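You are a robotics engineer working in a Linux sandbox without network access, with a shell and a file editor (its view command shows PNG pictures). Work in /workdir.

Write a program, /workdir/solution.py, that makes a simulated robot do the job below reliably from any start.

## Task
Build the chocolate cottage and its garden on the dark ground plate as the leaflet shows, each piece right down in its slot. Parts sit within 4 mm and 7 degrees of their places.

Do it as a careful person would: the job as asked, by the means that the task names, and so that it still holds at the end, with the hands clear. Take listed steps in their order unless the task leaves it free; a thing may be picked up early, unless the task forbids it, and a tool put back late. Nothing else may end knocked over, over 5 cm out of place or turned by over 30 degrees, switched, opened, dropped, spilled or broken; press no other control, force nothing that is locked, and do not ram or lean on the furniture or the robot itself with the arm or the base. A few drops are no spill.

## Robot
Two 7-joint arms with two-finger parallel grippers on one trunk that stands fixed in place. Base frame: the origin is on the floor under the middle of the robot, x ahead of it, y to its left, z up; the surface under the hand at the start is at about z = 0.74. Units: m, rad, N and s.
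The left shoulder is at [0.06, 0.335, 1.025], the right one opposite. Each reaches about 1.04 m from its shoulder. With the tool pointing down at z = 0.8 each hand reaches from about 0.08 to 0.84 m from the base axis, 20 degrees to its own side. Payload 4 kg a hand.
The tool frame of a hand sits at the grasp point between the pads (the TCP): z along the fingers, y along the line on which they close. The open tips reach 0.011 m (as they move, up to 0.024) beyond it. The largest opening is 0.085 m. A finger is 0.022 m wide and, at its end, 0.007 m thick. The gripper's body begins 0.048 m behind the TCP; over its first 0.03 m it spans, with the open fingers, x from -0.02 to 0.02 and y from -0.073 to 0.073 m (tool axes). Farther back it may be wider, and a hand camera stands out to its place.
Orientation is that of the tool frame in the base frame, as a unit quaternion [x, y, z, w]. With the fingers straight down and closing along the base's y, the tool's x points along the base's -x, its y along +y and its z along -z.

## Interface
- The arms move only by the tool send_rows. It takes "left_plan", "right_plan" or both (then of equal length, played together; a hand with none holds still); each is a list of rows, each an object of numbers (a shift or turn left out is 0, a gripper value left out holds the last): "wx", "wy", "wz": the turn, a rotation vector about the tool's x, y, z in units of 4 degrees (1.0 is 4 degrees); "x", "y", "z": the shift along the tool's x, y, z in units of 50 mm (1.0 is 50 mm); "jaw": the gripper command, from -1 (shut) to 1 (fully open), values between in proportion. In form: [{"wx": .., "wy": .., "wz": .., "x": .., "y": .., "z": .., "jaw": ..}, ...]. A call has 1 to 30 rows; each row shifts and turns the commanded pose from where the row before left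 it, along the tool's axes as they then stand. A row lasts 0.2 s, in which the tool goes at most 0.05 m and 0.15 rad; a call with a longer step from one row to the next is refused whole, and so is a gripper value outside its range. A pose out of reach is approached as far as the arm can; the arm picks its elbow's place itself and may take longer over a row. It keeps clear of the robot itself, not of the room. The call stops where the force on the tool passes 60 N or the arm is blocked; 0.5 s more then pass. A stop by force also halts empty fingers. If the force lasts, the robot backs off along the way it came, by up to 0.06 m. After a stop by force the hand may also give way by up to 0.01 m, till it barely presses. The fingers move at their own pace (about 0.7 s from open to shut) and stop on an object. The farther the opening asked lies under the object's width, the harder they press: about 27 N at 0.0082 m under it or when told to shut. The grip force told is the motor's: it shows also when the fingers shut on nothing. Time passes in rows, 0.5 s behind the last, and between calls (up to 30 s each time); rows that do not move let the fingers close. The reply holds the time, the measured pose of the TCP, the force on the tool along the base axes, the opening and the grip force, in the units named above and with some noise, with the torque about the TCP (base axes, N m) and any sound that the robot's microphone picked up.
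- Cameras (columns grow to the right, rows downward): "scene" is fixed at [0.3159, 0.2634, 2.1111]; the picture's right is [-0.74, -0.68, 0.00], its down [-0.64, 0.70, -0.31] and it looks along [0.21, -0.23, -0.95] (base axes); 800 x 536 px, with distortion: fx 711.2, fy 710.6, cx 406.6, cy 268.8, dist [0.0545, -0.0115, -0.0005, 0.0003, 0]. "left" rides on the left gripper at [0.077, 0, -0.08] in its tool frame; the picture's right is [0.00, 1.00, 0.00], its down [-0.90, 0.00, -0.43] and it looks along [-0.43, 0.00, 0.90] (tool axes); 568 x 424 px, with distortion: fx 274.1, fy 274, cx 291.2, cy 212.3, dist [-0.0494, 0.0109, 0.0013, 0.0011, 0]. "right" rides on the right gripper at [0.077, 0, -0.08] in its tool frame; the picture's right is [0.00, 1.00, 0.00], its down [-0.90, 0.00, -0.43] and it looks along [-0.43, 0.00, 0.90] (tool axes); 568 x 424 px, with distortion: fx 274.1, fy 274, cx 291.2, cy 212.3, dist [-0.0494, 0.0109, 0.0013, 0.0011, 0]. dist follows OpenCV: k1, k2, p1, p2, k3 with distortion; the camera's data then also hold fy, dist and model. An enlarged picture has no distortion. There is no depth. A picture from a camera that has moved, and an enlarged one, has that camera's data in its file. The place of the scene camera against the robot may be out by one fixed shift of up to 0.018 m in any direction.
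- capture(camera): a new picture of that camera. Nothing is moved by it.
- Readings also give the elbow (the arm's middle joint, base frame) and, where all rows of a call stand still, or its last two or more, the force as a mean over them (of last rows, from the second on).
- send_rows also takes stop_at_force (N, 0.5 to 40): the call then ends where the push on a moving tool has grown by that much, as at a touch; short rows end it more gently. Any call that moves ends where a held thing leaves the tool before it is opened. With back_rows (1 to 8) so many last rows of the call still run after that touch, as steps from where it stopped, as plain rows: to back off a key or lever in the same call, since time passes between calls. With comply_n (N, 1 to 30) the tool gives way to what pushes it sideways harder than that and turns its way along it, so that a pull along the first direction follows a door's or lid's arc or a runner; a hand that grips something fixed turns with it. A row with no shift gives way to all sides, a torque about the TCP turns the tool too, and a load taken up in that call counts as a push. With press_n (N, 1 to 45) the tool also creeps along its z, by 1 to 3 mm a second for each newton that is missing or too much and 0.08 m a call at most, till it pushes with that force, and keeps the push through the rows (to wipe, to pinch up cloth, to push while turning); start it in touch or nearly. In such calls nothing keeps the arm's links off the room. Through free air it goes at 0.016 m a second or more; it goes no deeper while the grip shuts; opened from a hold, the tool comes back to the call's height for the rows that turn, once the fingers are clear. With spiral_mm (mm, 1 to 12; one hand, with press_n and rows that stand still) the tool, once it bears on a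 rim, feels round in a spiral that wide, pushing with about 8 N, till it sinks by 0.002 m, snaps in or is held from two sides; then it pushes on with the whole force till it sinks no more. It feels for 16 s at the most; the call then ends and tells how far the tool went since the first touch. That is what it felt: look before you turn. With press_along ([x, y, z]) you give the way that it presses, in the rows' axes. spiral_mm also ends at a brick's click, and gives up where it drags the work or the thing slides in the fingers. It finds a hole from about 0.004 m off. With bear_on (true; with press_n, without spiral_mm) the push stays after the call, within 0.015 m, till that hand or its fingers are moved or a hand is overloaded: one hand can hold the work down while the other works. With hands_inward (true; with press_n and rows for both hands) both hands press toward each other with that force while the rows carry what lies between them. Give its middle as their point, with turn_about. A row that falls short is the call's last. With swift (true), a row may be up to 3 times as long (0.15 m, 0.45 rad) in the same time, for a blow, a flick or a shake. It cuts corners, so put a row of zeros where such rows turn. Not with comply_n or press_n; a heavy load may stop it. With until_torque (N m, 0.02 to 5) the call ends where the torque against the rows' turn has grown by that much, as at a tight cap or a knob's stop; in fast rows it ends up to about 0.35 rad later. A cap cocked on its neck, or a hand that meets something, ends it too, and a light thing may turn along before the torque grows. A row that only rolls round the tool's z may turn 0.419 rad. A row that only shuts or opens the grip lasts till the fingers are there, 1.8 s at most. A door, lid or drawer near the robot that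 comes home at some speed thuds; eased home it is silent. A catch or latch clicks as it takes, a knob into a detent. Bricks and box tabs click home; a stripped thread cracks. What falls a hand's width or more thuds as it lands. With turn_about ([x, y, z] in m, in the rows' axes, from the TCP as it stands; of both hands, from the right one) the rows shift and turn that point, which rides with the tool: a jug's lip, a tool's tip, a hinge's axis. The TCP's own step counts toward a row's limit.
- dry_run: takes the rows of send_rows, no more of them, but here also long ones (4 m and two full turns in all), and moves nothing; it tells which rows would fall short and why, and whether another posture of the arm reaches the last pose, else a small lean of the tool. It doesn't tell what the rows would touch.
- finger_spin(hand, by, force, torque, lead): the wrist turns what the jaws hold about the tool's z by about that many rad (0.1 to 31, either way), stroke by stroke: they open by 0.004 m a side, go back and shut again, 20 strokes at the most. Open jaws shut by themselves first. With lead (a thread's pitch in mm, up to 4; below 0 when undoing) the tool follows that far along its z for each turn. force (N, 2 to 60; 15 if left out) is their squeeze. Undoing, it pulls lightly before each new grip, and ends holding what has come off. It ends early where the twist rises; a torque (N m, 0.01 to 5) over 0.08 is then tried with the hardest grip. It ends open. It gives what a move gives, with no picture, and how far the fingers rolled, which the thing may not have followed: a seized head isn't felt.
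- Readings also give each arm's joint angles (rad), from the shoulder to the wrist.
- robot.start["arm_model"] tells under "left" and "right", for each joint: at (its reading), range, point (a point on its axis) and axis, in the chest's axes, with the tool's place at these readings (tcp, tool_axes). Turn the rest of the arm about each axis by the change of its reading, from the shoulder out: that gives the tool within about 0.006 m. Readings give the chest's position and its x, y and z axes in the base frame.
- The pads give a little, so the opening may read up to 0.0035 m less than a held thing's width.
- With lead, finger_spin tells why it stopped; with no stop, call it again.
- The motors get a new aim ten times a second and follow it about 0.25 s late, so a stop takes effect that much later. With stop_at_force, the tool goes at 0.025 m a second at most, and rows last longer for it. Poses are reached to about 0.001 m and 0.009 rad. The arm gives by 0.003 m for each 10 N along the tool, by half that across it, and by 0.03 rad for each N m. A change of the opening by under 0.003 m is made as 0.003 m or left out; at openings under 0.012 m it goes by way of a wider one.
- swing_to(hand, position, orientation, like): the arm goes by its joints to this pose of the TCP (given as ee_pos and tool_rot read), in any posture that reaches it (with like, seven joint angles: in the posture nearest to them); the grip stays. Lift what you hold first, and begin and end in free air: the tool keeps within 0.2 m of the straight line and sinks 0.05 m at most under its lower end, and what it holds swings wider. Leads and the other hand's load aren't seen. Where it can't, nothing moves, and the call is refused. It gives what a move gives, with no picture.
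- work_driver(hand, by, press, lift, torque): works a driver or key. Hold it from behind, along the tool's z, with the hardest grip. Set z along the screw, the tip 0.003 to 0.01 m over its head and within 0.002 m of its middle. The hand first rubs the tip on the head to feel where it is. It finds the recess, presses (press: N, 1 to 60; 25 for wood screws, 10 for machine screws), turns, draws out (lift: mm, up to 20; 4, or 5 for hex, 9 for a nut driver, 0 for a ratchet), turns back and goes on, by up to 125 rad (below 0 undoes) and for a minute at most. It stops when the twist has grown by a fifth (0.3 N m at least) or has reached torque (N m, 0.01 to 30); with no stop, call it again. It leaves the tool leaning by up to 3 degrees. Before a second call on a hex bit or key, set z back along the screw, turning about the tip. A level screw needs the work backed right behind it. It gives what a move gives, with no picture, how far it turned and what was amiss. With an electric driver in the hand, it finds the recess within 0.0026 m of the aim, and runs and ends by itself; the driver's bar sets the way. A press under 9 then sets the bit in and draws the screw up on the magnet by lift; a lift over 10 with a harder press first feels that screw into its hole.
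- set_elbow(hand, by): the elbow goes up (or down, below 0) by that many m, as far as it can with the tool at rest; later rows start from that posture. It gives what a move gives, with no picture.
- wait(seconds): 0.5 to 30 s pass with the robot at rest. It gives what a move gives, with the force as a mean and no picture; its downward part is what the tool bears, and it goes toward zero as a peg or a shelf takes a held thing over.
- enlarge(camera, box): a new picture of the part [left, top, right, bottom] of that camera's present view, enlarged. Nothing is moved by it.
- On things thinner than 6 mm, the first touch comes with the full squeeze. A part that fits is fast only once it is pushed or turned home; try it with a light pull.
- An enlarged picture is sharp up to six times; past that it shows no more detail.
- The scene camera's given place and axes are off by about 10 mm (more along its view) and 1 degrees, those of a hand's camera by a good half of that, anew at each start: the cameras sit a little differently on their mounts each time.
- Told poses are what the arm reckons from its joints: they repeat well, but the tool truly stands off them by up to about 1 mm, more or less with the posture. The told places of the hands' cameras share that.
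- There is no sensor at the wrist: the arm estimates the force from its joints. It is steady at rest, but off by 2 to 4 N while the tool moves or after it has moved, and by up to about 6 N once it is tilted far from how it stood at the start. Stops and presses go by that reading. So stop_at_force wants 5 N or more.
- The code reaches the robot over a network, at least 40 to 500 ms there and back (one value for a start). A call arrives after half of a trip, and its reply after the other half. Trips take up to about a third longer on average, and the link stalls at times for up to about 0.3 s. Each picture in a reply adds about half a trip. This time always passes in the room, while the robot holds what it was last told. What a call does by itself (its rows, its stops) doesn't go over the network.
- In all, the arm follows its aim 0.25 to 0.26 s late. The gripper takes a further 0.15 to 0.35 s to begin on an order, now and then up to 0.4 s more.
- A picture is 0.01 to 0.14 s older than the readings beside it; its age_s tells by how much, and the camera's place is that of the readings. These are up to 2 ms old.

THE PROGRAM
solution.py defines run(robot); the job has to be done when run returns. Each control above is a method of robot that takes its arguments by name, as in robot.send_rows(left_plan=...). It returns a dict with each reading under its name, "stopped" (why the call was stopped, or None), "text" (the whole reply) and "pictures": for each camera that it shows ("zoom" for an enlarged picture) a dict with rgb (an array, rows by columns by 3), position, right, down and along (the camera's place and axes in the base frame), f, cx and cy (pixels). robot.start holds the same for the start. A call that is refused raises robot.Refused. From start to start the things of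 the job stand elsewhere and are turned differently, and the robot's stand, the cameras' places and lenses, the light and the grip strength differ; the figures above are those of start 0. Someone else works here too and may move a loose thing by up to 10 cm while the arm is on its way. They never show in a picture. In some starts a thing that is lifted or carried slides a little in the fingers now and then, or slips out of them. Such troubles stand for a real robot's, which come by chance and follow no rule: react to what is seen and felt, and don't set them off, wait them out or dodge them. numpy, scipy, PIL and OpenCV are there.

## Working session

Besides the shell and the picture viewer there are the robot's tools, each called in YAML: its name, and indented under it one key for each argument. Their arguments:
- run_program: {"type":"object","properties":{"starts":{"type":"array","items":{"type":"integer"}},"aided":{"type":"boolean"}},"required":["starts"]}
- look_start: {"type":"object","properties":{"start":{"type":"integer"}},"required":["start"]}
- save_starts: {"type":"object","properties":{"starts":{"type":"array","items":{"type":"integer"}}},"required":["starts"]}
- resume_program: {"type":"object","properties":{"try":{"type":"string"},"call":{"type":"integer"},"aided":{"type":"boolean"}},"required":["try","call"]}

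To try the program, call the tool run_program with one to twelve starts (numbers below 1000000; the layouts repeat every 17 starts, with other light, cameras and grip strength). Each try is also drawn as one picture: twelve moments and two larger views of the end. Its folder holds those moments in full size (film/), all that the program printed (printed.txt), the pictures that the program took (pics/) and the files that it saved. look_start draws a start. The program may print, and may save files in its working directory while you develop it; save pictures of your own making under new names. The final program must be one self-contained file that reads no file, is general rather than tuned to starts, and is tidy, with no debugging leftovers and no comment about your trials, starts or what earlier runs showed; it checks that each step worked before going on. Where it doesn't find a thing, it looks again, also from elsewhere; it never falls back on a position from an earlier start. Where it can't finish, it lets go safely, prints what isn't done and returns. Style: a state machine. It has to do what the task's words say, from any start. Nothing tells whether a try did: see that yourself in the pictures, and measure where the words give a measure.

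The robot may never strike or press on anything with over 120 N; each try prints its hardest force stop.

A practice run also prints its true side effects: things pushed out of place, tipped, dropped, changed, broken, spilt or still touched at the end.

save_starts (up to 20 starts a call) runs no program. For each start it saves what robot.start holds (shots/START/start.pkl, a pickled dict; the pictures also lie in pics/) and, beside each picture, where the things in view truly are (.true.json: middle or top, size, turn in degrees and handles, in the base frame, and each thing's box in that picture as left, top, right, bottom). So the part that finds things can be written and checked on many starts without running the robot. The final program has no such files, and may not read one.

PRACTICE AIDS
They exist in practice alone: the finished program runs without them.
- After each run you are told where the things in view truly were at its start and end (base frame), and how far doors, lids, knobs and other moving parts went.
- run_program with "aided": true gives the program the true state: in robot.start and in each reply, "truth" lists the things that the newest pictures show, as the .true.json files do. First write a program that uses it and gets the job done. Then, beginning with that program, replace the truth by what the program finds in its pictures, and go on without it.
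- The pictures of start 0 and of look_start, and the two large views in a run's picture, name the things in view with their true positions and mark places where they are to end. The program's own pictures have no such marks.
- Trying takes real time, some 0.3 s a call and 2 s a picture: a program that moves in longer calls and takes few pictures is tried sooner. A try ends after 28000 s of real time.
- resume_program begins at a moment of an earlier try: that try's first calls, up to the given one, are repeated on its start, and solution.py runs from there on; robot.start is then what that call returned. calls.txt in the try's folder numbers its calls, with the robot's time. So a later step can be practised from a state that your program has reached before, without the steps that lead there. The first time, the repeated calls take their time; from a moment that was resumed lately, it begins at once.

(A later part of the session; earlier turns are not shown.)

```bash
cd /workdir; cat src/a_geometry.py src/b_parts.py
```

```text
from dataclasses import dataclass
from enum import Enum, auto
from functools import cached_property, lru_cache
from itertools import product

import cv2
import numpy as np
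from scipy.ndimage import gaussian_filter1d
from scipy.spatial import ConvexHull
from scipy.spatial.distance import cdist
from scipy.spatial.transform import Rotation

MM = 0.001
DEG = np.pi / 180
X, Y, Z = np.eye(3)
HANDS = ("left", "right")
OTHER = {"left": "right", "right": "left"}
SIDE = {"left": 1.0, "right": -1.0}


# ---------------------------------------------------------------- poses

def pose(rot=np.eye(3), at=(0, 0, 0)):
    T = np.eye(4)
    T[:3, :3], T[:3, 3] = rot, at
    return T


def spin(vector):
    return cv2.Rodrigues(np.asarray(vector, float))[0]


def turn(axis, degrees):
    return pose(spin(axis * degrees * DEG))


def shift(at):
    return pose(at=at)


def twist(v):
    """The pose of a shift v[:3] and a rotation vector v[3:]."""
    return pose(spin(v[3:]), v[:3])


def untwist(T):
    return np.r_[T[:3, 3], Rotation.from_matrix(T[:3, :3]).as_rotvec()]


def inv(T):
    return np.linalg.inv(T)


def apply(T, points):
    """Many points by one pose, or one point by many poses."""
    return (points @ T[:3, :3].T if T.ndim == 2 else T[:, :3, :3] @ points) + T[..., :3, 3]


def unit(v):
    return v / np.maximum(np.linalg.norm(v, axis=-1, keepdims=True), 1e-12)


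def aimed(z, near_x):
    """Axes with z along the first direction and x as near as can be to the second."""
    z = unit(z)
    y = unit(np.cross(z, near_x))
    return np.c_[np.cross(y, z), y, z]


def gap(A, B):
    """Distance and angle between two poses."""
    v = untwist(inv(A) @ B)
    return np.linalg.norm(v[:3]), np.linalg.norm(v[3:])


def blend(A, B, share):
    v = untwist(inv(A) @ B)
    return A @ twist(v * share)


def line(A, B, pace=0.04, turning=0.1):
    """Poses on the straight way from A to B, without A."""
    distance, angle = gap(A, B)
    count = int(max(distance / pace, angle / turning)) + 1
    return [blend(A, B, (k + 1) / count) for k in range(count)]


def raised(T, height):
    return shift(Z * height) @ T


# ---------------------------------------------------------------- solids

COLOURS = {
    "table": (175, 175, 172), "milk": (112, 66, 42), "dark": (62, 45, 44), "slot": (22, 14, 13),
    "gold": (150, 120, 38), "blue": (112, 165, 192), "cream": (185, 180, 152), "pink": (175, 85, 108),
    "green": (58, 98, 46), "red": (165, 40, 36), "wafer": (180, 135, 72), "black": (22, 23, 23),
    "pad": (58, 60, 60), "robot": (170, 172, 175)}
COLOUR_ID = {name: i for i, name in enumerate(COLOURS)}
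PALETTE = np.array(list(COLOURS.values()), float)


class Solid:
    """A convex solid of one colour. Only an exact one lends its edges to fits; paint takes no room."""

    def __init__(self, points_mm, colour, exact=True, paint=False):
        self.points = np.array(points_mm, float) * MM
        self.colour, self.exact, self.paint = COLOUR_ID[colour], exact, paint
        self.low, self.high = self.points.min(0), self.points.max(0)
        hull = ConvexHull(self.points)
        same = np.abs(hull.equations[:, None] - hull.equations[None]).max(2) < 1e-6
        first, face = np.unique(same.argmax(1), return_inverse=True)
        self.planes = hull.equations[first]
        self.triangles = self.points[hull.simplices]
        edges = []
        for i, (corners, beside) in enumerate(zip(hull.simplices, hull.neighbors)):
            for k, j in enumerate(beside):
                if j > i and face[i] != face[j]:
                    a, b = self.points[np.delete(corners, k)]
                    edges.append([a, b, self.planes[face[i], :3], self.planes[face[j], :3]])
        self.edges = np.array(edges)

    def skin(self, step):
        """Points spread over the surface."""
        out = []
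        for a, b, c in self.triangles:
            n = int(np.ceil(max(np.linalg.norm([b - a, c - a, c - b], axis=1)) / step))
            i, j = np.nonzero(np.add.outer(np.arange(n + 1), np.arange(n + 1)) <= n)
            out.append(a + np.outer(i / n, b - a) + np.outer(j / n, c - a))
        out = np.vstack(out)
        keep = np.unique(np.round(out / (0.8 * step)), axis=0, return_index=True)[1]
        return np.vstack([self.points, out[keep]])


def box(x, y, z, colour, **kind):
    return Solid(list(product(x, y, z)), colour, **kind)


def plank(outline, half, colour, **kind):
    """An outline in x and z, reaching from -half to half in y."""
    return Solid([(x, y, z) for x, z in outline for y in (-half, half)], colour, **kind)


def lathe(profile, colour, sides=24, **kind):
    """A profile of (radius, z), turned about z."""
    angles = np.arange(sides) * 2 * np.pi / sides
    return Solid([(r * np.cos(a), r * np.sin(a), z) for r, z in profile for a in angles], colour, **kind)


def both(outline):
    return [outline, [(-x, z) for x, z in outline]]


def whole(half_outline):
    return half_outline + [(-x, z) for x, z in half_outline]


class Shape:
    """A union of convex solids."""

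    def __init__(self, solids):
        self.solids = solids
        self.bulk = [s for s in solids if not s.paint]
        self.corners = np.vstack([s.points for s in solids])
        self.low, self.high = self.corners.min(0), self.corners.max(0)
        self.middle = (self.low + self.high) / 2
        self.frame = np.array(list(product(*zip(self.low, self.high))))
        self.radius = np.linalg.norm(self.corners - self.middle, axis=1).max()
        self.edges = np.vstack([s.edges for s in solids if s.exact] or [np.zeros((0, 4, 3))])

    @cached_property
    def skin(self):
        return np.vstack([s.skin(np.clip(np.linalg.norm(s.high - s.low) / 9, 4 * MM, 14 * MM)) for s in self.bulk])

    def distance(self, points, limit):
        """For each point, a lower bound of its distance from the shape (below 0 inside), up to the limit."""
        out = np.full(len(points), limit)
        for s in self.bulk:
            near = np.nonzero(((points > s.low - limit) & (points < s.high + limit)).all(1))[0]
            out[near] = np.minimum(out[near], (points[near] @ s.planes[:, :3].T + s.planes[:, 3]).max(1))
        return out

    def cast(self, origin, rays):
        """Depth, colour and normal at which each ray first meets the shape."""
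        depth = np.full(len(rays), np.inf)
        colour, normal = np.zeros(len(rays), int), np.zeros((len(rays), 3))
        to_middle = self.middle - origin
        near = np.nonzero(to_middle @ to_middle - (rays @ to_middle) ** 2 < self.radius ** 2)[0]
        for s in self.solids if len(near) else ():
            rate = rays[near] @ s.planes[:, :3].T
            rate[np.abs(rate) < 1e-12] = 1e-12
            t = -(s.planes[:, :3] @ origin + s.planes[:, 3]) / rate
            entries = np.where(rate < 0, t, -np.inf)
            enter, leave = entries.max(1), np.where(rate > 0, t, np.inf).min(1)
            hit = (enter < leave) & (enter > 0) & (enter < depth[near])
            depth[near[hit]], colour[near[hit]] = enter[hit], s.colour
            normal[near[hit]] = s.planes[entries[hit].argmax(1), :3]
        return depth, colour, normal


class Frame:
    """A pose that may ride on a parent. Once freed, a fit may shift it along and turn it about its pivot's axes."""

    def __init__(self, local, parent=None):
        self.base, self.parent = local, parent
        self.change, self.pivot, self.spread = np.zeros(6), np.eye(4), None

    @property
    def local(self):
        return self.base @ self.pivot @ twist(self.change) @ inv(self.pivot) if self.change.any() else self.base

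    @property
    def pose(self):
        return self.local if self.parent is None else self.parent.pose @ self.local

    @property
    def chain(self):
        return [self] if self.parent is None else self.parent.chain + [self]

    def put(self, T, parent=None):
        self.base, self.parent, self.change = (T if parent is None else inv(parent.pose) @ T), parent, np.zeros(6)

    def free(self, spread, pivot=np.eye(4)):
        self.base, self.change, self.pivot = twist(untwist(self.local)), np.zeros(6), pivot
        return self.allow(spread)

    def allow(self, spread):
        """How far it may be from where it was freed, in mm and degrees."""
        self.spread = np.maximum(spread, 0.001) * np.repeat([MM, DEG], 3)
        return self


class Thing(Frame):
    """A shape at a pose."""

    def __init__(self, shape, local, parent=None, kind=None):
        super().__init__(local, parent)
        self.shape, self.kind = shape, kind

    @property
    def middle(self):
        return apply(self.pose, self.shape.middle)

    @property
    def corners(self):
        return apply(self.pose, self.shape.corners)

    def loosen(self, spread):
        """Frees it along and about the base's axes through its middle."""
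        return self.free(spread, inv(self.pose) @ shift(self.middle))


def cast(things, origin, rays):
    """Depth, colour and normal at which each ray first meets one of the things."""
    depth, colour, normal = np.full(len(rays), np.inf), np.zeros(len(rays), int), np.zeros((len(rays), 3))
    for thing in things:
        T = thing.pose
        rot = T[:3, :3]
        d, c, n = thing.shape.cast((origin - T[:3, 3]) @ rot, rays @ rot)
        nearer = d < depth
        depth[nearer], colour[nearer], normal[nearer] = d[nearer], c[nearer], n[nearer] @ rot.T
    return depth, colour, normal


def distances(cloud, things, limit):
    """For each point its distance from the things, up to the limit."""
    room, (x, y, z) = np.full(len(cloud), limit), np.ascontiguousarray(cloud.T)
    for thing in things:
        T = thing.pose
        frame = apply(T, thing.shape.frame)
        low, high = frame.min(0) - limit, frame.max(0) + limit
        near = np.nonzero((z < high[2]) & (z > low[2]) & (y < high[1]) & (y > low[1]) & (x < high[0]) & (x > low[0]))[0]
        if len(near):
            room[near] = np.minimum(room[near], thing.shape.distance(apply(inv(T), cloud[near]), limit))
    return room


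def swept(points, poses):
    """The points at each of the poses."""
    poses = np.reshape(poses, (-1, 4, 4))
    return points @ poses[:, :3, :3].transpose(0, 2, 1) + poses[:, None, :3, 3]


def clearance(points, poses, things, limit):
    """For each pose of the points, their least distance from the things, up to the limit."""
    cloud = swept(points, poses)
    return distances(cloud.reshape(-1, 3), things, limit).reshape(cloud.shape[:2]).min(1)


# ---------------------------------------------------------------- the kit (mm; z up from each part's foot)

def standing(x, y, z, degrees=0):
    return shift(np.array([x, y, z]) * MM) @ turn(Z, degrees)


def paint(outline, half, colour="cream"):
    return plank(outline, half + 0.2, colour, paint=True)


def rectangle(x0, x1, z0, z1):
    return [(x0, z0), (x1, z0), (x1, z1), (x0, z1)]


def arc(radius, z, angles):
    return [(radius * np.cos(a * DEG), z + radius * np.sin(a * DEG)) for a in angles]


def foot(half_width, half, top, colour, left=None):
    """The bevelled lower end of a part, which goes into a slot."""
    left = -half_width if left is None else left
    return Solid(list(product((left, half_width), (-half, half), (BEVEL[1], top)))
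                 + list(product((left + BEVEL[0], half_width - BEVEL[0]), (BEVEL[0] - half, half - BEVEL[0]), (0,))),
                 colour)


def planks(outlines, half, colour):
    return [plank(outline, half, colour) for outline in outlines]


def gable_shape():
    eaves = both([(38, 54.3), (44.7, 48.7), (53.7, 59.4), (49.6, 62.9), (45.6, 58.1)])
    return Shape([foot(38, 4, 20, "milk"), plank(whole([(38, 20), (38, 64.4), (0, 96.3)]), 4, "milk")]
                 + planks([[(x, z) for x, z in e[:2] + e[4:]] + [(e[0][0], 64.4)] for e in eaves], 4, "milk")
                 + planks([e[1:] for e in eaves], 4, "milk") + [paint(arc(8, 71.3, range(0, 360, 15)), 4)])


def wall_shape():
    panes = [p for x in (9.8, 19.3) for z in (27, 37.7) for p in both(rectangle(x, x + 8.2, z, z + 9.3))]
    return Shape([foot(30, 4, 20, "milk"), plank(rectangle(-41, 41, 9.6, 63), 4, "milk")] + [paint(p, 4) for p in panes])


def door_shape():
    return Shape([foot(13, 3, 20, "pink"), plank([(-13, 20), (13, 20)] + arc(13, 39, range(0, 181, 15)), 3, "pink"),
                  paint(whole([(0, 33), (5, 39), (0, 45)]), 3)])


def chimney_shape():
    courses = [box((-10.4, 10.4), (-10.4, 10.4), (z - 0.1, z + 0.9), "milk", paint=True) for z in range(21, 95, 12)]
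    return Shape([foot(10, 10, 101, "dark"), lathe([(4, 100), (4, 108.5), (2.8, 111)], "dark")] + courses)


def tree_shape(slit, top):
    """A tree half with a slit from below or from above."""
    tiers = [[(27.2, 18), (14.5, 44)], [(22, 44), (9.7, 68)]]
    if slit == "below":
        solids = [foot(14, 3, 18, "green", left=3.4), foot(-3.4, 3, 18, "green", left=-14)]
        outlines = both(tiers[0] + [(3.4, 44), (3.4, 18)]) + [whole(tiers[1]), whole([(15.7, 68), (0, top)])]
    else:
        solids = [foot(14, 3, 18, "green")]
        outlines = ([whole(tiers[0])] + both(tiers[1] + [(3.4, 68), (3.4, 44)])
                    + both([(15.7, 68), (6.6, top), (4.9, top), (3.4, 68)]))
    return Shape(solids + planks(outlines, 3, "green"))


def fence_shape():
    pickets = [[(x - 4.6, 20), (x + 4.6, 20), (x + 4.6, 30.5), (x, 37), (x - 4.6, 30.5)] for x in 9.2 * np.arange(-2, 3)]
    joints = [paint(rectangle(x - 0.5, x + 0.5, 10, 30), 3, "milk") for x in 9.2 * np.arange(-1.5, 2)]
    return Shape([foot(23, 3, 20, "cream")] + planks(pickets, 3, "cream") + joints)


def roof_shape():
    """It lies on its ribs; x points to the iced edge."""
    ribs = [Solid([(x + dx, side * y, z) for dx in (-2.7, 2.7) for side in (1, -1) for y, z in ((40.5, 10), (37, 0))],
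                  "dark", exact=False) for x in (-13, 8)]
    return Shape([box((-28.7, 26), (-57.5, 57.5), (10, 17), "dark"), box((26, 29), (-58, 58), (10, 17.5), "cream")] + ribs)


def plate_shape():
    slots = [box((x - w / 2 - 0.25, x + w / 2 + 0.25), (y - d / 2 - 0.25, y + d / 2 + 0.25),
                 (PLATE_TOP - 1, PLATE_TOP + 0.02), "slot", paint=True) for x, y, w, d in PLATE_SLOTS]
    return Shape([box((-132, 132), (-102, 102), (0, 5), "gold", exact=False),
                  box((-120, 120), (-90, 90), (5, PLATE_TOP - 3), "dark", exact=False),
                  box((-120, 120), (-90, 90), (PLATE_TOP - 3, PLATE_TOP), "dark")] + slots)


@dataclass(eq=False)
class Kind:
    """A kind of thing. A pinch is (axis, width, span along x or y, span along z) of two faces that jaws can take."""
    name: str
    shape: Shape
    pinches: tuple = ()
    turns: int = 2                  # it looks the same after 1 / turns of a turn about z
    squeeze: float = 9 * MM         # how far under its width the jaws are sent
    rests: tuple = (0, 90)          # turns about x in which it can stand or lie, the usual one first
    alike_upside_down: bool = False

    @cached_property
    def symmetries(self):
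        flips = [np.eye(4)] + [turn(X, 180)] * self.alike_upside_down
        return np.array([turn(Z, k * 360 / self.turns) @ flip for k in range(self.turns) for flip in flips])

    def nearest(self, T, like):
        """Of the poses that look the same as T, the one turned least from the other pose."""
        alike = T @ self.symmetries
        return alike[np.einsum("kij,ij->k", alike[:, :3, :3], like[:3, :3]).argmax()]


BEVEL = (0.7, 3.0)
PLATE_TOP, SLOT_FLOOR, RACK_FLOOR = 17, 8, 4
PLATE_SLOTS = [(5, 68, 76, 8), (5, -24, 76, 8), (-29, 22, 8, 60), (39, 22, 8, 60), (5, -34.5, 26, 6), (77, 40, 20, 20),
               (94, -28, 14, 14), (-86, 25, 28, 6), (-86, 25, 6, 28), (-90, -74, 46, 6), (-40, -74, 46, 6), (50, -74, 46, 6)]
ROUND = 24

PLATE = Kind("ground plate", plate_shape(), turns=1, rests=(0,))
HOUSE_RACK = Kind("house rack", Shape([box((-120, 120), (-100, 100), (0, 12), "blue")]), turns=1, rests=(0,))
GARDEN_RACK = Kind("garden rack", Shape([box((-90, 90), (-75, 75), (0, 12), "blue")]), turns=1, rests=(0,))
GABLE = Kind("gable", gable_shape(), ((Y, 8, (-38, 38), (0, 96)), (X, 76, (-4, 4), (3, 48))))
WALL = Kind("side wall", wall_shape(), ((Y, 8, (-41, 41), (0, 63)), (Z, 63, (-29, 29), (-3, 3))))
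DOOR = Kind("door", door_shape(), ((Y, 6, (-13, 13), (0, 52)), (X, 26, (-3, 3), (3, 39))))
CHIMNEY = Kind("chimney", chimney_shape(), ((Y, 20, (-10, 10), (3, 101)),), turns=4)
ROOF = Kind("roof", roof_shape(), ((X, 57.4, (-57, 57), (10, 17)),), turns=1, rests=(0, 180))
FENCE = Kind("fence", fence_shape(), ((Y, 6, (-23, 23), (0, 37)), (X, 46, (-3, 3), (3, 30))))
LOWER_TREE = Kind("lower tree half", tree_shape("above", 87), ((Y, 6, (-27, 27), (0, 87)), (X, 28, (-3, 3), (3, 17))))
UPPER_TREE = Kind("upper tree half", tree_shape("below", 101), ((Y, 6, (-27, 27), (0, 101)), (X, 28, (-3, 3), (3, 17))))
STALK = Kind("toadstool stalk", Shape([lathe([(6, 0), (6.7, 3), (6.7, 30), (5.4, 33)], "cream")]),
             ((Y, 13.5, (0, 0), (3, 30)),), ROUND, 5 * MM)
POT = Kind("chimney top", Shape([lathe([(9, 0), (8, 15)], "cream"), lathe([(9, 15), (9, 18.2)], "cream"),
                                 lathe([(4.5, 18), (4.5, 18.22)], "slot", paint=True)]),
           ((Y, 17.4, (0, 0), (0, 18)),), ROUND, 3.6 * MM, (0, 90, 180))
HAT = Kind("toadstool hat", Shape([lathe([(18, 0), (18.4, 7), (16, 13), (10, 17.5), (3, 19.2)], "red")]),
           ((Y, 36.5, (0, 0), (0, 7.5)),), ROUND, 4.6 * MM, (0, 180))
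WAFER = Kind("wafer roll", Shape([lathe([(5.5, -55), (5.5, 55)], "wafer")]),
             ((X, 11, (0, 0), (-55, 55)),), 2, 2.2 * MM, (90,), alike_upside_down=True)

RACKS = {HOUSE_RACK: [(GABLE, -55, 25), (GABLE, -55, 75), (WALL, -55, -75), (WALL, -55, -25),
                      (CHIMNEY, 65, 60), (STALK, 65, -10), (DOOR, 65, -75)],
         GARDEN_RACK: [(LOWER_TREE, -40, 50), (UPPER_TREE, 50, 50), (FENCE, -40, -50), (FENCE, -40, 0), (FENCE, 50, 0)]}
LOOSE = [ROOF, ROOF, WAFER, HAT, POT]


@dataclass(eq=False)
class Step:
    """A piece's seat on the plate. Heights are in mm over that seat."""
    name: str
    kind: Kind
    seat: np.ndarray
    narrows: tuple = (PLATE_TOP - SLOT_FLOOR,)      # heights at which it enters a gap
    let_go: float = 0                               # height at which it is let go
    leeway: float = 1                               # how much wider than a slot that gap is


def leaflet_steps():
    def slot(index, degrees=0):
        return standing(*PLATE_SLOTS[index][:2], SLOT_FLOOR, degrees)

    house = standing(5, 22, SLOT_FLOOR)
    eave = standing(45.3, 0, 58.35) @ turn(Y, 40) @ standing(-28.7, 0, -10)
    return [Step("back gable", GABLE, slot(0)), Step("front gable", GABLE, slot(1)),
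            Step("right wall", WALL, slot(3, 90), (62, 9)), Step("left wall", WALL, slot(2, 90), (62, 9)),
            Step("chimney", CHIMNEY, slot(5)), Step("door", DOOR, slot(4)),
            Step("right roof", ROOF, house @ eave, (14,), 0.6, 2),
            Step("left roof", ROOF, house @ turn(Z, 180) @ eave, (14,), 0.6, 2),
            Step("chimney top", POT, slot(5) @ standing(0, 0, 101), (10,), 0, 2),
            Step("wafer roll", WAFER, house @ standing(0, 0, 101.8) @ turn(X, 90), (10,), 4, 2),
            Step("toadstool stalk", STALK, slot(6)), Step("lower tree half", LOWER_TREE, slot(7)),
            Step("toadstool hat", HAT, slot(6) @ standing(0, 0, 28.4), (5,), 0, 2),
            Step("upper tree half", UPPER_TREE, slot(8, 90), (87, 44, 9)),
            Step("middle fence", FENCE, slot(10)), Step("left fence", FENCE, slot(9)), Step("right fence", FENCE, slot(11))]


# ---------------------------------------------------------------- the hand (mm, in the tool frame)

FULL_OPENING = 85.3 * MM
WRIST_BACK = 0.3094


def tip_reach(opening):
    """How far the fingertips stand beyond the TCP at this opening."""
    return np.sqrt(0.0575 ** 2 - (opening / 2 - 0.0057) ** 2) - 0.033


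def rod(a, b, radius, half, side):
    """A link of a finger between two (y, z) joints."""
    ring = [(radius * np.cos(t), radius * np.sin(t)) for t in np.arange(8) * np.pi / 4]
    return Solid([(x, side * (y + dy), z + dz) for x in (-half, half) for y, z in (a, b) for dy, dz in ring],
                 "black", exact=False)


@lru_cache(maxsize=None)
def hand_shape(opening_mm, margin=4):
    """The hand at this opening; all but the fingers is grown by the margin."""
    w, tip, m = opening_mm / 2, tip_reach(opening_mm * MM) / MM, margin
    driver = (1 - opening_mm * MM / FULL_OPENING) * 0.8
    knuckle = (30.6 + 34 * np.cos(driver), -86 + 34 * np.sin(driver))
    pad = whole([(11, tip - 37.5), (11, tip - 2.5), (8.5, tip)])
    fingers, links = [], []
    for side in (1, -1):
        fingers += [Solid([(x, side * y, z) for x, z in pad for y in (w, w + 7)], "black", exact=False),
                    box((-8, 8), (side * (w + 7), side * (w + 13.5)), (tip - 44, tip - 5.5), "black", exact=False)]
        links += [rod((w + 7.5, tip - 45), (w + 26, tip - 51), 7.5, 14, side),
                  rod((w + 26, tip - 51), knuckle, 8 + m / 2, 14 + m / 2, side),
                  rod((w + 7.5, tip - 45), (13.2, -77.5), 7, 19.5, side)]
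    palm = [(x, s * y, z) for x in (-20, 20) for s in (1, -1) for y, z in ((20, -48 + m / 2), (43, -80), (43, -100))]
    camera = [(x, y, z) for y in (-15 - 2 * m, 15 + 2 * m)
              for x, z in ((62 - m, -93 + m), (87, -82 + 2 * m), (101 + 2 * m, -105), (79, -118 - m), (35, -127), (35, -112))]
    return Shape(fingers + [Solid(camera, "black", exact=False), Solid(palm, "black", exact=False)] + links + [
        box((-55 - m, -30), (-17 - m, 17 + m), (-122, -83 + m), "black", exact=False),
        lathe([(39 + m, -99 + m), (39 + m, -150)], "black", 12, exact=False),
        lathe([(39 + m, -150), (48 + m, -260)], "robot", 12, exact=False),
        box((30, 78 + m), (-47 - m, 47 + m), (-175, -141 + m), "robot", exact=False)])


def hand_at(opening):
    return hand_shape(round(min(opening, FULL_OPENING) / MM))


@lru_cache(maxsize=None)
def limb_shape(length_mm):
    return Shape([lathe([(30, -50), (55, -20), (55, length_mm + 20), (30, length_mm + 50)], "robot", 8, exact=False)])
```

```bash
cd /workdir; cat src/c_arm.py src/d_vision.py src/d_vision2.py
```

```text
# ---------------------------------------------------------------- the arms' kinematics

class Kinematics:
    """One arm, from the model in the start reading."""

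    def __init__(self, hand, start):
        model = start["arm_model"][hand]
        chest = pose(np.array(start["chest axes"]).T, start["chest position"])
        self.side = SIDE[hand]
        self.at, self.limits = np.array(model["at"]), np.array(model["range"])
        self.points, self.axes = apply(chest, np.array(model["point"])), unit(np.array(model["axis"]) @ chest[:3, :3].T)
        self.tool = chest @ pose(Rotation.from_matrix(np.array(model["tool_axes"]).T).as_matrix(), model["tcp"])
        self.shoulder = self.points[1]
        self.span = np.linalg.norm(np.diff(self.points[[1, 3, 5]], axis=0), axis=1).sum()
        self.cross = np.array([np.cross(np.eye(3), a) for a in self.axes])
        self.resting = self.postures([pose(np.diag([-1.0, 1, -1]), (0.4, 0.4 * self.side, 1.02))])[0][1][0]

    def forward(self, q):
        """Tool poses, joint points and joint axes for a batch of postures."""
        q = np.atleast_2d(q) - self.at
        rot, offset = np.tile(np.eye(3), (len(q), 1, 1)), np.zeros((len(q), 3))
        points, axes = [], []
        for K, point, axis, angle in zip(self.cross, self.points, self.axes, q.T[:, :, None, None]):
            points.append(rot @ point + offset)
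            axes.append(rot @ axis)
            rot = rot @ (np.eye(3) + np.sin(angle) * K + (1 - np.cos(angle)) * (K @ K))
            offset = points[-1] - rot @ point
        tools = np.tile(np.eye(4), (len(q), 1, 1))
        tools[:, :3, :3], tools[:, :3, 3] = rot @ self.tool[:3, :3], rot @ self.tool[:3, 3] + offset
        return tools, np.stack(points, 1), np.stack(axes, 1)

    def spare_reach(self, tools):
        """By how much the wrist stays inside the arm's span at these tool poses."""
        wrists = tools[..., :3, 3] - WRIST_BACK * tools[..., :3, 2]
        return self.span - np.linalg.norm(wrists - self.shoulder, axis=-1)

    def solve(self, target, seeds, rounds=30):
        """The postures, one from each seed that gets there, with the tool at the target."""
        q = np.array(np.atleast_2d(seeds), float)
        for _ in range(rounds):
            tools, points, axes = self.forward(q)
            error = np.c_[target[:3, 3] - tools[:, :3, 3],
                          0.3 * Rotation.from_matrix(target[:3, :3] @ tools[:, :3, :3].transpose(0, 2, 1)).as_rotvec()]
            there = np.linalg.norm(error, axis=1) < 0.5 * MM
            if there.all():
                break
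            J = np.concatenate([np.cross(axes, tools[:, None, :3, 3] - points), 0.3 * axes], axis=2)
            step = (J @ np.linalg.solve(J.transpose(0, 2, 1) @ J + 1e-4 * np.eye(6), error[:, :, None]))[..., 0]
            q += step / np.maximum(1, np.abs(step).max(1, keepdims=True) / 0.5)
        return q[there]

    def strain(self, q):
        """How awkward each posture is; infinite at a joint's end or with the elbow low."""
        q = np.atleast_2d(q)
        room = np.minimum(q - self.limits[:, 0], self.limits[:, 1] - q)
        elbow = self.forward(q)[1][:, 3] - self.shoulder
        cost = (np.maximum(0.6 - room, 0) ** 2).sum(1) * 4 + np.maximum(0.55 - np.abs(q[:, 5]), 0) ** 2 * 12
        cost += 0.8 * (q[:, 5] < 0) + 4 * np.maximum(0.04 - self.side * elbow[:, 1], 0) + 3 * np.maximum(0.2 - elbow[:, 2], 0)
        return np.where((room.min(1) > 0.13) & (elbow[:, 2] > 0.02), cost, np.inf)

    def postures(self, path):
        """Postures at the path's first pose from which the arm can follow it, the easiest first, with their strain."""
        seeds = [(out, 0.7, swivel, 1.3, roll, bend, wrist)
                 for out, swivel in ((0.3, 0), (0, -0.6), (-0.3, -1.2))
                 for roll, bend in ((0.4, 1.1), (-2.6, -1.1)) for wrist in (-2, 0, 2)]
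        found = []
        starts = (self.solve(path[0], seeds) + np.pi) % (2 * np.pi) - np.pi
        starts = starts[np.unique(np.round(starts / 0.15), axis=0, return_index=True)[1]] if len(starts) else starts
        for q in starts[np.argsort(self.strain(starts))][:6] if len(starts) else ():
            track = [q]
            for target in path[1:]:
                track += list(self.solve(target, track[-1]))
            strain = self.strain(np.array(track)).max()
            if len(track) == len(path) and np.isfinite(strain):
                found.append((strain, np.array(track)))
        return sorted(found, key=lambda entry: entry[0])

    def rest(self, wrist):
        """The posture in which the arm is out of the way, with this angle of its last joint."""
        return np.r_[self.resting[:6], np.clip(wrist, -2.4, 2.4)]

    def bones(self, q):
        """Points along the arm from the shoulder to the wrist, for a batch of postures."""
        joints = self.forward(q)[1][:, [1, 3, 5]]
        return np.vstack([(joints[:, :2] * (1 - share) + joints[:, 1:] * share).reshape(-1, 3) for share in np.linspace(0, 1, 8)])

    def limbs(self, q):
        """Upper arm, forearm and wrist as things."""
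        tools, points, _ = self.forward(q)
        joints = list(points[0, [1, 3, 5]]) + [apply(tools[0], -0.24 * Z)]
        return [Thing(limb_shape(round(np.linalg.norm(b - a) / MM, -1)), pose(aimed(b - a, X + Y + Z), a))
                for a, b in zip(joints, joints[1:])]


# ---------------------------------------------------------------- fitting models to the edges in pictures

TONES = np.array([(3, 0, 1 / 3), (-3, -3, 1 / 3), (0, 3, 1 / 3)])     # from log colour to two hues and the brightness
DARKNESS = 12                                                         # added to colours before their log is taken


class Sight:
    """A pinhole camera on its mount at a station of the tool, with the things that it may show."""

    def __init__(self, f, centre, size, station, mount, things):
        self.f, self.centre, self.size = float(f), np.array(centre, float), np.array(size)
        self.station, self.mount, self.things = station, mount, things

    @property
    def pose(self):
        return self.station.local @ self.mount.local

    def project(self, points):
        local = apply(inv(self.pose), points)
        return self.f * local[..., :2] / np.maximum(local[..., 2:], 1e-3) + self.centre, local[..., 2]

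    def rays(self, pixels):
        flat = (np.atleast_2d(pixels) - self.centre) / self.f
        return unit(np.c_[flat, np.ones(len(flat))]) @ self.pose[:3, :3].T

    def shows(self, pixels, margin=3):
        return ((pixels >= margin) & (pixels < self.size - 1 - margin)).all(-1)


class View(Sight):
    """A sight with its picture, freed of distortion."""

    def __init__(self, picture, station, mount, things):
        self.rgb = np.asarray(picture["rgb"], np.float32)[..., :3]
        super().__init__(picture["f"], (picture["cx"], picture["cy"]), self.rgb.shape[1::-1], station, mount, things)
        if picture.get("dist") is not None:
            lens = np.array([[self.f, 0, self.centre[0]], [0, picture["fy"], self.centre[1]], [0, 0, 1]])
            plain = lens.copy()
            plain[1, 1] = self.f
            self.rgb = cv2.undistort(self.rgb, lens, np.asarray(picture["dist"], float), None, plain)

    def sample(self, pixels):
        pixels = pixels.astype(np.float32)
        return cv2.remap(self.rgb, pixels[..., 0], pixels[..., 1], cv2.INTER_LINEAR, borderMode=cv2.BORDER_REPLICATE)


def outline_points(sight, thing, spacing=7):
    """Points along the thing's outlines and creases that face the camera, with their directions in the picture."""
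    T = thing.pose
    a, b, n1, n2 = thing.shape.edges.transpose(1, 0, 2)
    to_eye = apply(inv(T), sight.pose[:3, 3]) - a
    front1, front2 = (n1 * to_eye).sum(1) > 0, (n2 * to_eye).sum(1) > 0
    chosen = (front1 != front2) | (front1 & ((n1 * n2).sum(1) < 0.6))
    a, b = apply(T, a[chosen]), apply(T, b[chosen])
    (pa, da), (pb, db) = sight.project(a), sight.project(b)
    length = np.where(np.minimum(da, db) > 0.02, np.linalg.norm(pb - pa, axis=1), 0)
    counts = np.where(length > 2.5, np.clip(length // spacing, 1, 150), 0).astype(int)
    edge = np.repeat(np.arange(len(a)), counts)
    share = (np.arange(len(edge)) - np.repeat(np.cumsum(counts) - counts, counts) + 0.5) / counts[edge]
    points, along = a[edge] + (b - a)[edge] * share[:, None], unit(pb - pa)[edge]
    inside = sight.shows(sight.project(points)[0], 4)
    return points[inside], along[inside]


class Trace:
    """The edges of some things that a sight should show, and what its picture shows across each of them."""

    def __init__(self, sight, traced):
        self.sight, self.traced, eye = sight, traced, sight.pose[:3, 3]
        outlines = [outline_points(sight, thing) for thing in traced]
        points, along = (np.vstack(v) for v in zip(*outlines))
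        owner = np.repeat(np.arange(len(traced)), [len(p) for p, _ in outlines])
        pixels, across = sight.project(points)[0], along[:, ::-1] * [-1, 1]
        rays = sight.rays(np.vstack([pixels + aside * across for aside in (0, -0.9, 0.9, -3.2, 3.2)]))
        things = traced + [thing for thing in sight.things if thing not in traced]
        depth, colour, normal = [np.split(v, 5) for v in cast(things, eye, rays)]
        seen = depth[0] > np.linalg.norm(points - eye, axis=1) - 0.25 * MM
        contrast = np.log((PALETTE[colour[2]] + DARKNESS) / (PALETTE[colour[1]] + DARKNESS)) @ TONES
        jump = np.abs(np.minimum(depth[1], 9) - np.minimum(depth[2], 9)) > 6 * MM
        plain = contrast.any(1) & (colour[1] == colour[3]) & (colour[2] == colour[4])
        keep = seen & (contrast.any(1) | jump | ((normal[1] * normal[2]).sum(1) < 0.6))
        self.points, self.owner, self.pixels, self.along, self.across, self.contrast, self.plain = (
            v[keep] for v in (points, owner, pixels, along, across, contrast, plain))
        self.per_mm = sight.f * MM / sight.project(self.points)[1]
        self.noise = np.hypot(0.5, 0.12 * self.per_mm)

    def rates(self, frames):
        """By how many pixels each edge moves across itself for a change of each frame."""
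        sight = self.sight
        aside = ((self.pixels - sight.centre) * self.across).sum(1) / sight.f
        pull = (np.c_[self.across, -aside] * (self.per_mm / MM)[:, None]) @ sight.pose[:3, :3].T
        columns = []
        for frame in frames:
            riding = np.array([frame in thing.chain for thing in self.traced], float)[self.owner]
            T = (sight.pose if frame is sight.mount else frame.pose) @ frame.pivot
            rates = np.c_[pull @ T[:3, :3], np.cross(self.points - T[:3, 3], pull) @ T[:3, :3]]
            columns.append(rates * (riding - (frame in (sight.station, sight.mount)))[:, None])
        return np.hstack(columns)

    def scan(self, reach):
        """Strength (0 to 1, at peaks only) and exact offset of the picture's edges across each model edge."""
        steps = np.arange(-reach - 3, reach + 4)
        ray = self.pixels[:, None] + steps[None, :, None] * self.across[:, None]
        profile = np.mean([self.sight.sample(ray + k * self.along[:, None]) for k in (-2, -1, 0, 1, 2)], axis=0)
        smooth, gradient = gaussian_filter1d(profile, 1.0, axis=1) + DARKNESS, gaussian_filter1d(profile, 1.0, axis=1, order=1)
        slope, level = (gradient / smooth) @ TONES, smooth.mean(2)
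        hue_step, light_step = np.linalg.norm(self.contrast[:, :2], axis=1, keepdims=True), self.contrast[:, 2:]
        hue = (slope[..., :2] * unit(self.contrast[:, None, :2])).sum(2)
        light = np.where(np.abs(light_step) > 0.7, slope[..., 2] * np.sign(light_step), np.abs(slope[..., 2]))
        trust = hue_step / (hue_step + np.abs(light_step) + 0.15)       # shadows change the light, but not the hue
        rise = trust * hue + (1 - trust) * np.where(trust > 0.7, np.minimum(light, 3 * hue), light)
        faint = np.maximum(0.06 * (trust * hue_step + (1 - trust) * np.abs(light_step)), 0.012 + 2.5 / level)
        before, here, after = (np.linalg.norm(gradient[:, k:k - 6], axis=2) for k in (2, 3, 4))
        peak = (here >= before) & (here > after) & (rise[:, 3:-3] > 0) & self.sight.shows(ray[:, 3:-3], 1)
        strength = np.where(peak, (rise ** 2 / (rise ** 2 + faint ** 2))[:, 3:-3], 0)
        fine = np.where(peak, (before - after) / np.minimum(2 * (before - 2 * here + after), -1e-6), 0)
        return strength * np.where(self.plain, 1, 0.5)[:, None], steps[3:-3] + fine


def trace_all(views, traced):
    return [trace for trace in (Trace(view, traced) for view in views) if len(trace.points)]


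def best_step(rates, strength, now, spread):
    """Cross-entropy search for the change that lays the most model edges on edges of the pictures."""
    rng = np.random.default_rng(0)
    some = rng.permutation(len(rates))[:600]
    rates, strength = rates[some], strength[some]
    rows, reach = np.arange(len(rates)), strength.shape[1] // 2
    best, centre, root = np.zeros(len(now)), np.zeros(len(now)), np.diag(1.3 * spread)
    offsets = np.arange(2 * reach + 1)
    for _ in range(6):
        blur = max(1.2, 0.22 * np.median(np.linalg.norm(rates @ root, axis=1)))
        kernel = np.exp(-0.5 * (np.subtract.outer(offsets, offsets) / blur) ** 2)
        table = np.zeros((len(rates), 2 * reach + 3), np.float32)
        for k in offsets:
            table[:, k + 1] = (strength * kernel[k]).max(1)
        tries = np.vstack([best, centre + rng.standard_normal((1200, len(now))) @ root.T])
        cells = np.clip(np.rint(tries @ rates.T).astype(int) + reach + 1, 0, 2 * reach + 2)
        score = table[rows, cells].mean(1) - 0.002 * (((tries + now) / spread) ** 2).sum(1)
        elite = tries[np.argsort(-score)[:50]]
        best, centre = elite[0], elite[:15].mean(0)
        root = np.linalg.cholesky(np.cov(elite.T) + np.diag((0.02 * spread) ** 2))
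    return best


def fit(views, frames, traced, searches=1, rounds=2):
    """Changes the freed frames till the traced things lie on the pictures' edges: by wide searches, then finely."""
    spread = np.concatenate([frame.spread for frame in frames])
    for wide in [True] * searches + [False] * rounds:
        traces = trace_all(views, traced)
        if not traces:
            return
        rates, noise = np.vstack([t.rates(frames) for t in traces]), np.concatenate([t.noise for t in traces])
        reach = int(np.clip(3 * np.percentile(np.linalg.norm(rates * spread, axis=1), 90), 8, 80)) if wide else 8
        strength, offset = (np.vstack(v) for v in zip(*[t.scan(reach) for t in traces]))
        now = np.concatenate([frame.change for frame in frames])
        step = best_step(rates, strength, now, spread) if wide else np.zeros(len(now))
        for slack in (5, 3.5, 2.5, 2, 1.5, 1.5):
            miss = offset - (rates @ step)[:, None]
            belief = strength * np.exp(-0.5 * (miss / (slack * noise)[:, None]) ** 2)
            pick = np.arange(len(rates)), belief.argmax(1)
            weighted = rates.T * (belief[pick] / (3 * noise) ** 2)
            step = np.linalg.solve(weighted @ rates + np.diag(spread ** -2.0), weighted @ offset[pick] - now / spread ** 2)
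        for frame, change in zip(frames, step.reshape(-1, 6)):
            frame.change = frame.change + change


def agreement(views, traced):
    """The share of the things' plain colour edges that the pictures show, and how many there should be."""
    hits = []
    for trace in trace_all(views, traced):
        strength, offset = trace.scan(5)
        close = np.abs(offset) < (1.2 + 0.35 * trace.per_mm)[:, None]
        hits += list(((strength * close).max(1) > 0.3)[trace.plain])
    return (float(np.mean(hits)) if hits else 0.0), len(hits)


def information(sight, thing):
    """How much a sight would tell about the freed thing's pose."""
    trace = Trace(sight, [thing])
    rates = trace.rates([thing])
    weight = np.clip(np.linalg.norm(trace.contrast, axis=1), 0.05, np.where(trace.plain, 1, 0.3))
    return (rates.T * weight / (3 * trace.noise) ** 2) @ rates


# ---------------------------------------------------------------- finding things by their colours

BENCH = np.array([(0.42, -0.72), (1.06, 0.72)])
SHADES = [COLOUR_ID[name] for name in ("dark", "milk", "black", "slot", "pad")]


@lru_cache(maxsize=4)
def colour_classes(view):
    """For each pixel the nearest colour of the palette, judged against the bright grey of the table."""
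    rgb = cv2.GaussianBlur(view.rgb, (0, 0), 0.9) + 4
    level = rgb.mean(2)
    grey = (np.ptp(rgb, axis=2) < 0.2 * level) & (level > 0.6 * np.percentile(level, 97))
    white = np.median(rgb[grey], axis=0) if grey.sum() > 200 else np.full(3, np.percentile(level, 97))

    def features(c):
        return np.stack([np.log(c[..., 0] / c[..., 1]), np.log(c[..., 2] / c[..., 1]), np.log(c.mean(-1))], -1)

    seen, known = features(rgb / white), features((PALETTE + 4) / (PALETTE[0] + 4))
    known[[COLOUR_ID[name] for name in ("robot", "slot", "pad")]] = 9
    tolerance = 0.035 + 0.17 * np.hypot(known[:, 0], known[:, 1])
    spread = np.c_[tolerance, tolerance, np.full(len(known), 0.3)]
    return np.argmin([(((seen - k) / s) ** 2).sum(2) + np.log(s).sum() for k, s in zip(known, spread)], axis=0)


def draw(sight, things, shrink=1):
    """The things' colours as the sight would show them, -1 elsewhere."""
    canvas = np.full(tuple(-(-sight.size[::-1] // shrink)), -1, np.int16)
    to_camera, patches = inv(sight.pose), []
    for thing in things:
        T = thing.pose
        for s in thing.shape.bulk:
            local = apply(to_camera @ T, s.points)
            if local[:, 2].min() > 0.01:
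                pixels = (sight.f * local[:, :2] / local[:, 2:] + sight.centre) / shrink
                patches.append((apply(T, s.points)[:, 2].max(), s.colour, np.clip(pixels, -4000, 4000)))
    for _, colour, pixels in sorted(patches, key=lambda patch: patch[0]):
        cv2.fillConvexPoly(canvas, cv2.convexHull(np.rint(pixels * 4).astype(np.int32)), colour, cv2.LINE_8, 2)
    return canvas


def on_level(sight, pixel, z):
    eye, ray = sight.pose[:3, 3], sight.rays(np.array(pixel, float))[0]
    return eye + ray * (z - eye[2]) / min(ray[2], -0.05)


def blobs(view, shape):
    """The picture's colour classes, the pixels that known things may account for, and blobs of the shape's colours."""
    colours = [s.colour for s in sorted(shape.bulk, key=lambda s: -np.prod(s.high - s.low))]
    colours = colours[:1] + [c for c in colours if c != COLOUR_ID["cream"]]
    classes, shades = colour_classes(view), SHADES * (COLOUR_ID["dark"] in colours)
    classes = np.where(np.isin(classes, shades), COLOUR_ID["dark"], classes)
    known = np.isin(draw(view, view.things), colours + shades + [COLOUR_ID["black"], COLOUR_ID["robot"]])
    known = cv2.dilate(known.astype(np.uint8), np.ones((5, 5), np.uint8)) > 0
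    wanted = cv2.morphologyEx((np.isin(classes, colours) & ~known).astype(np.uint8), cv2.MORPH_OPEN, np.ones((2, 2), np.uint8))
    _, labels, stats, _ = cv2.connectedComponentsWithStats(wanted)
    hulls = [cv2.convexHull(cv2.findNonZero((labels == k).astype(np.uint8))) for k in np.argsort(-stats[1:, 4])[:25] + 1]
    return classes, known, [cv2.fillConvexPoly(np.zeros(labels.shape, np.uint8), hull, 1) > 0 for hull in hulls]


def guesses(view, kind, rests, ground):
    """For each blob that the kind may be, the poses that cover it best; the likeliest blob first."""
    shape, found = kind.shape, []
    classes, known, areas = blobs(view, shape)
    shrink = 2 if shape.radius > 0.06 else 1
    classes, shown = classes[::shrink, ::shrink], ~known[::shrink, ::shrink]

    def centre(mask, z):
        moments = cv2.moments(mask.astype(np.uint8))
        return on_level(view, np.array([moments["m10"], moments["m01"]]) / max(moments["m00"], 1) * shrink, z)

    for area in (area[::shrink, ::shrink] & shown for area in areas):
        spot, covers = centre(area, ground(None)), []
        if area.sum() < 12 or (spot[:2] < BENCH[0]).any() or (spot[:2] > BENCH[1]).any():
            continue
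        for rest in rests:
            upright = rest % 180 == 0
            for heading in np.arange(0, 360 / (kind.turns if upright else 1 + kind.alike_upside_down), 15):
                T = turn(Z, heading) @ turn(X, rest)
                T = raised(T, ground(spot) - apply(T, shape.corners)[:, 2].min())
                middle = apply(T, shape.middle)
                target = centre(area, middle[2])
                T = shift(target - middle) @ T
                cover = (draw(view, [Thing(shape, T)], shrink) >= 0) & shown
                if not 0.25 < area.sum() / max(cover.sum(), 1) < 3:
                    break
                T = shift(target - centre(cover, middle[2])) @ T
                drawn = draw(view, [Thing(shape, T)], shrink)
                cover = (drawn >= 0) & shown
                covers.append((((cover & area).sum() + (cover & (drawn == classes)).sum()) / 2 / (cover | area).sum(), T))
        covers.sort(key=lambda entry: -entry[0])
        if covers and covers[0][0] > 0.35:
            found.append((covers[0][0], [T for share, T in covers[:6] if share > covers[0][0] - 0.12]))
    return [poses for _, poses in sorted(found, key=lambda entry: -entry[0])]
```

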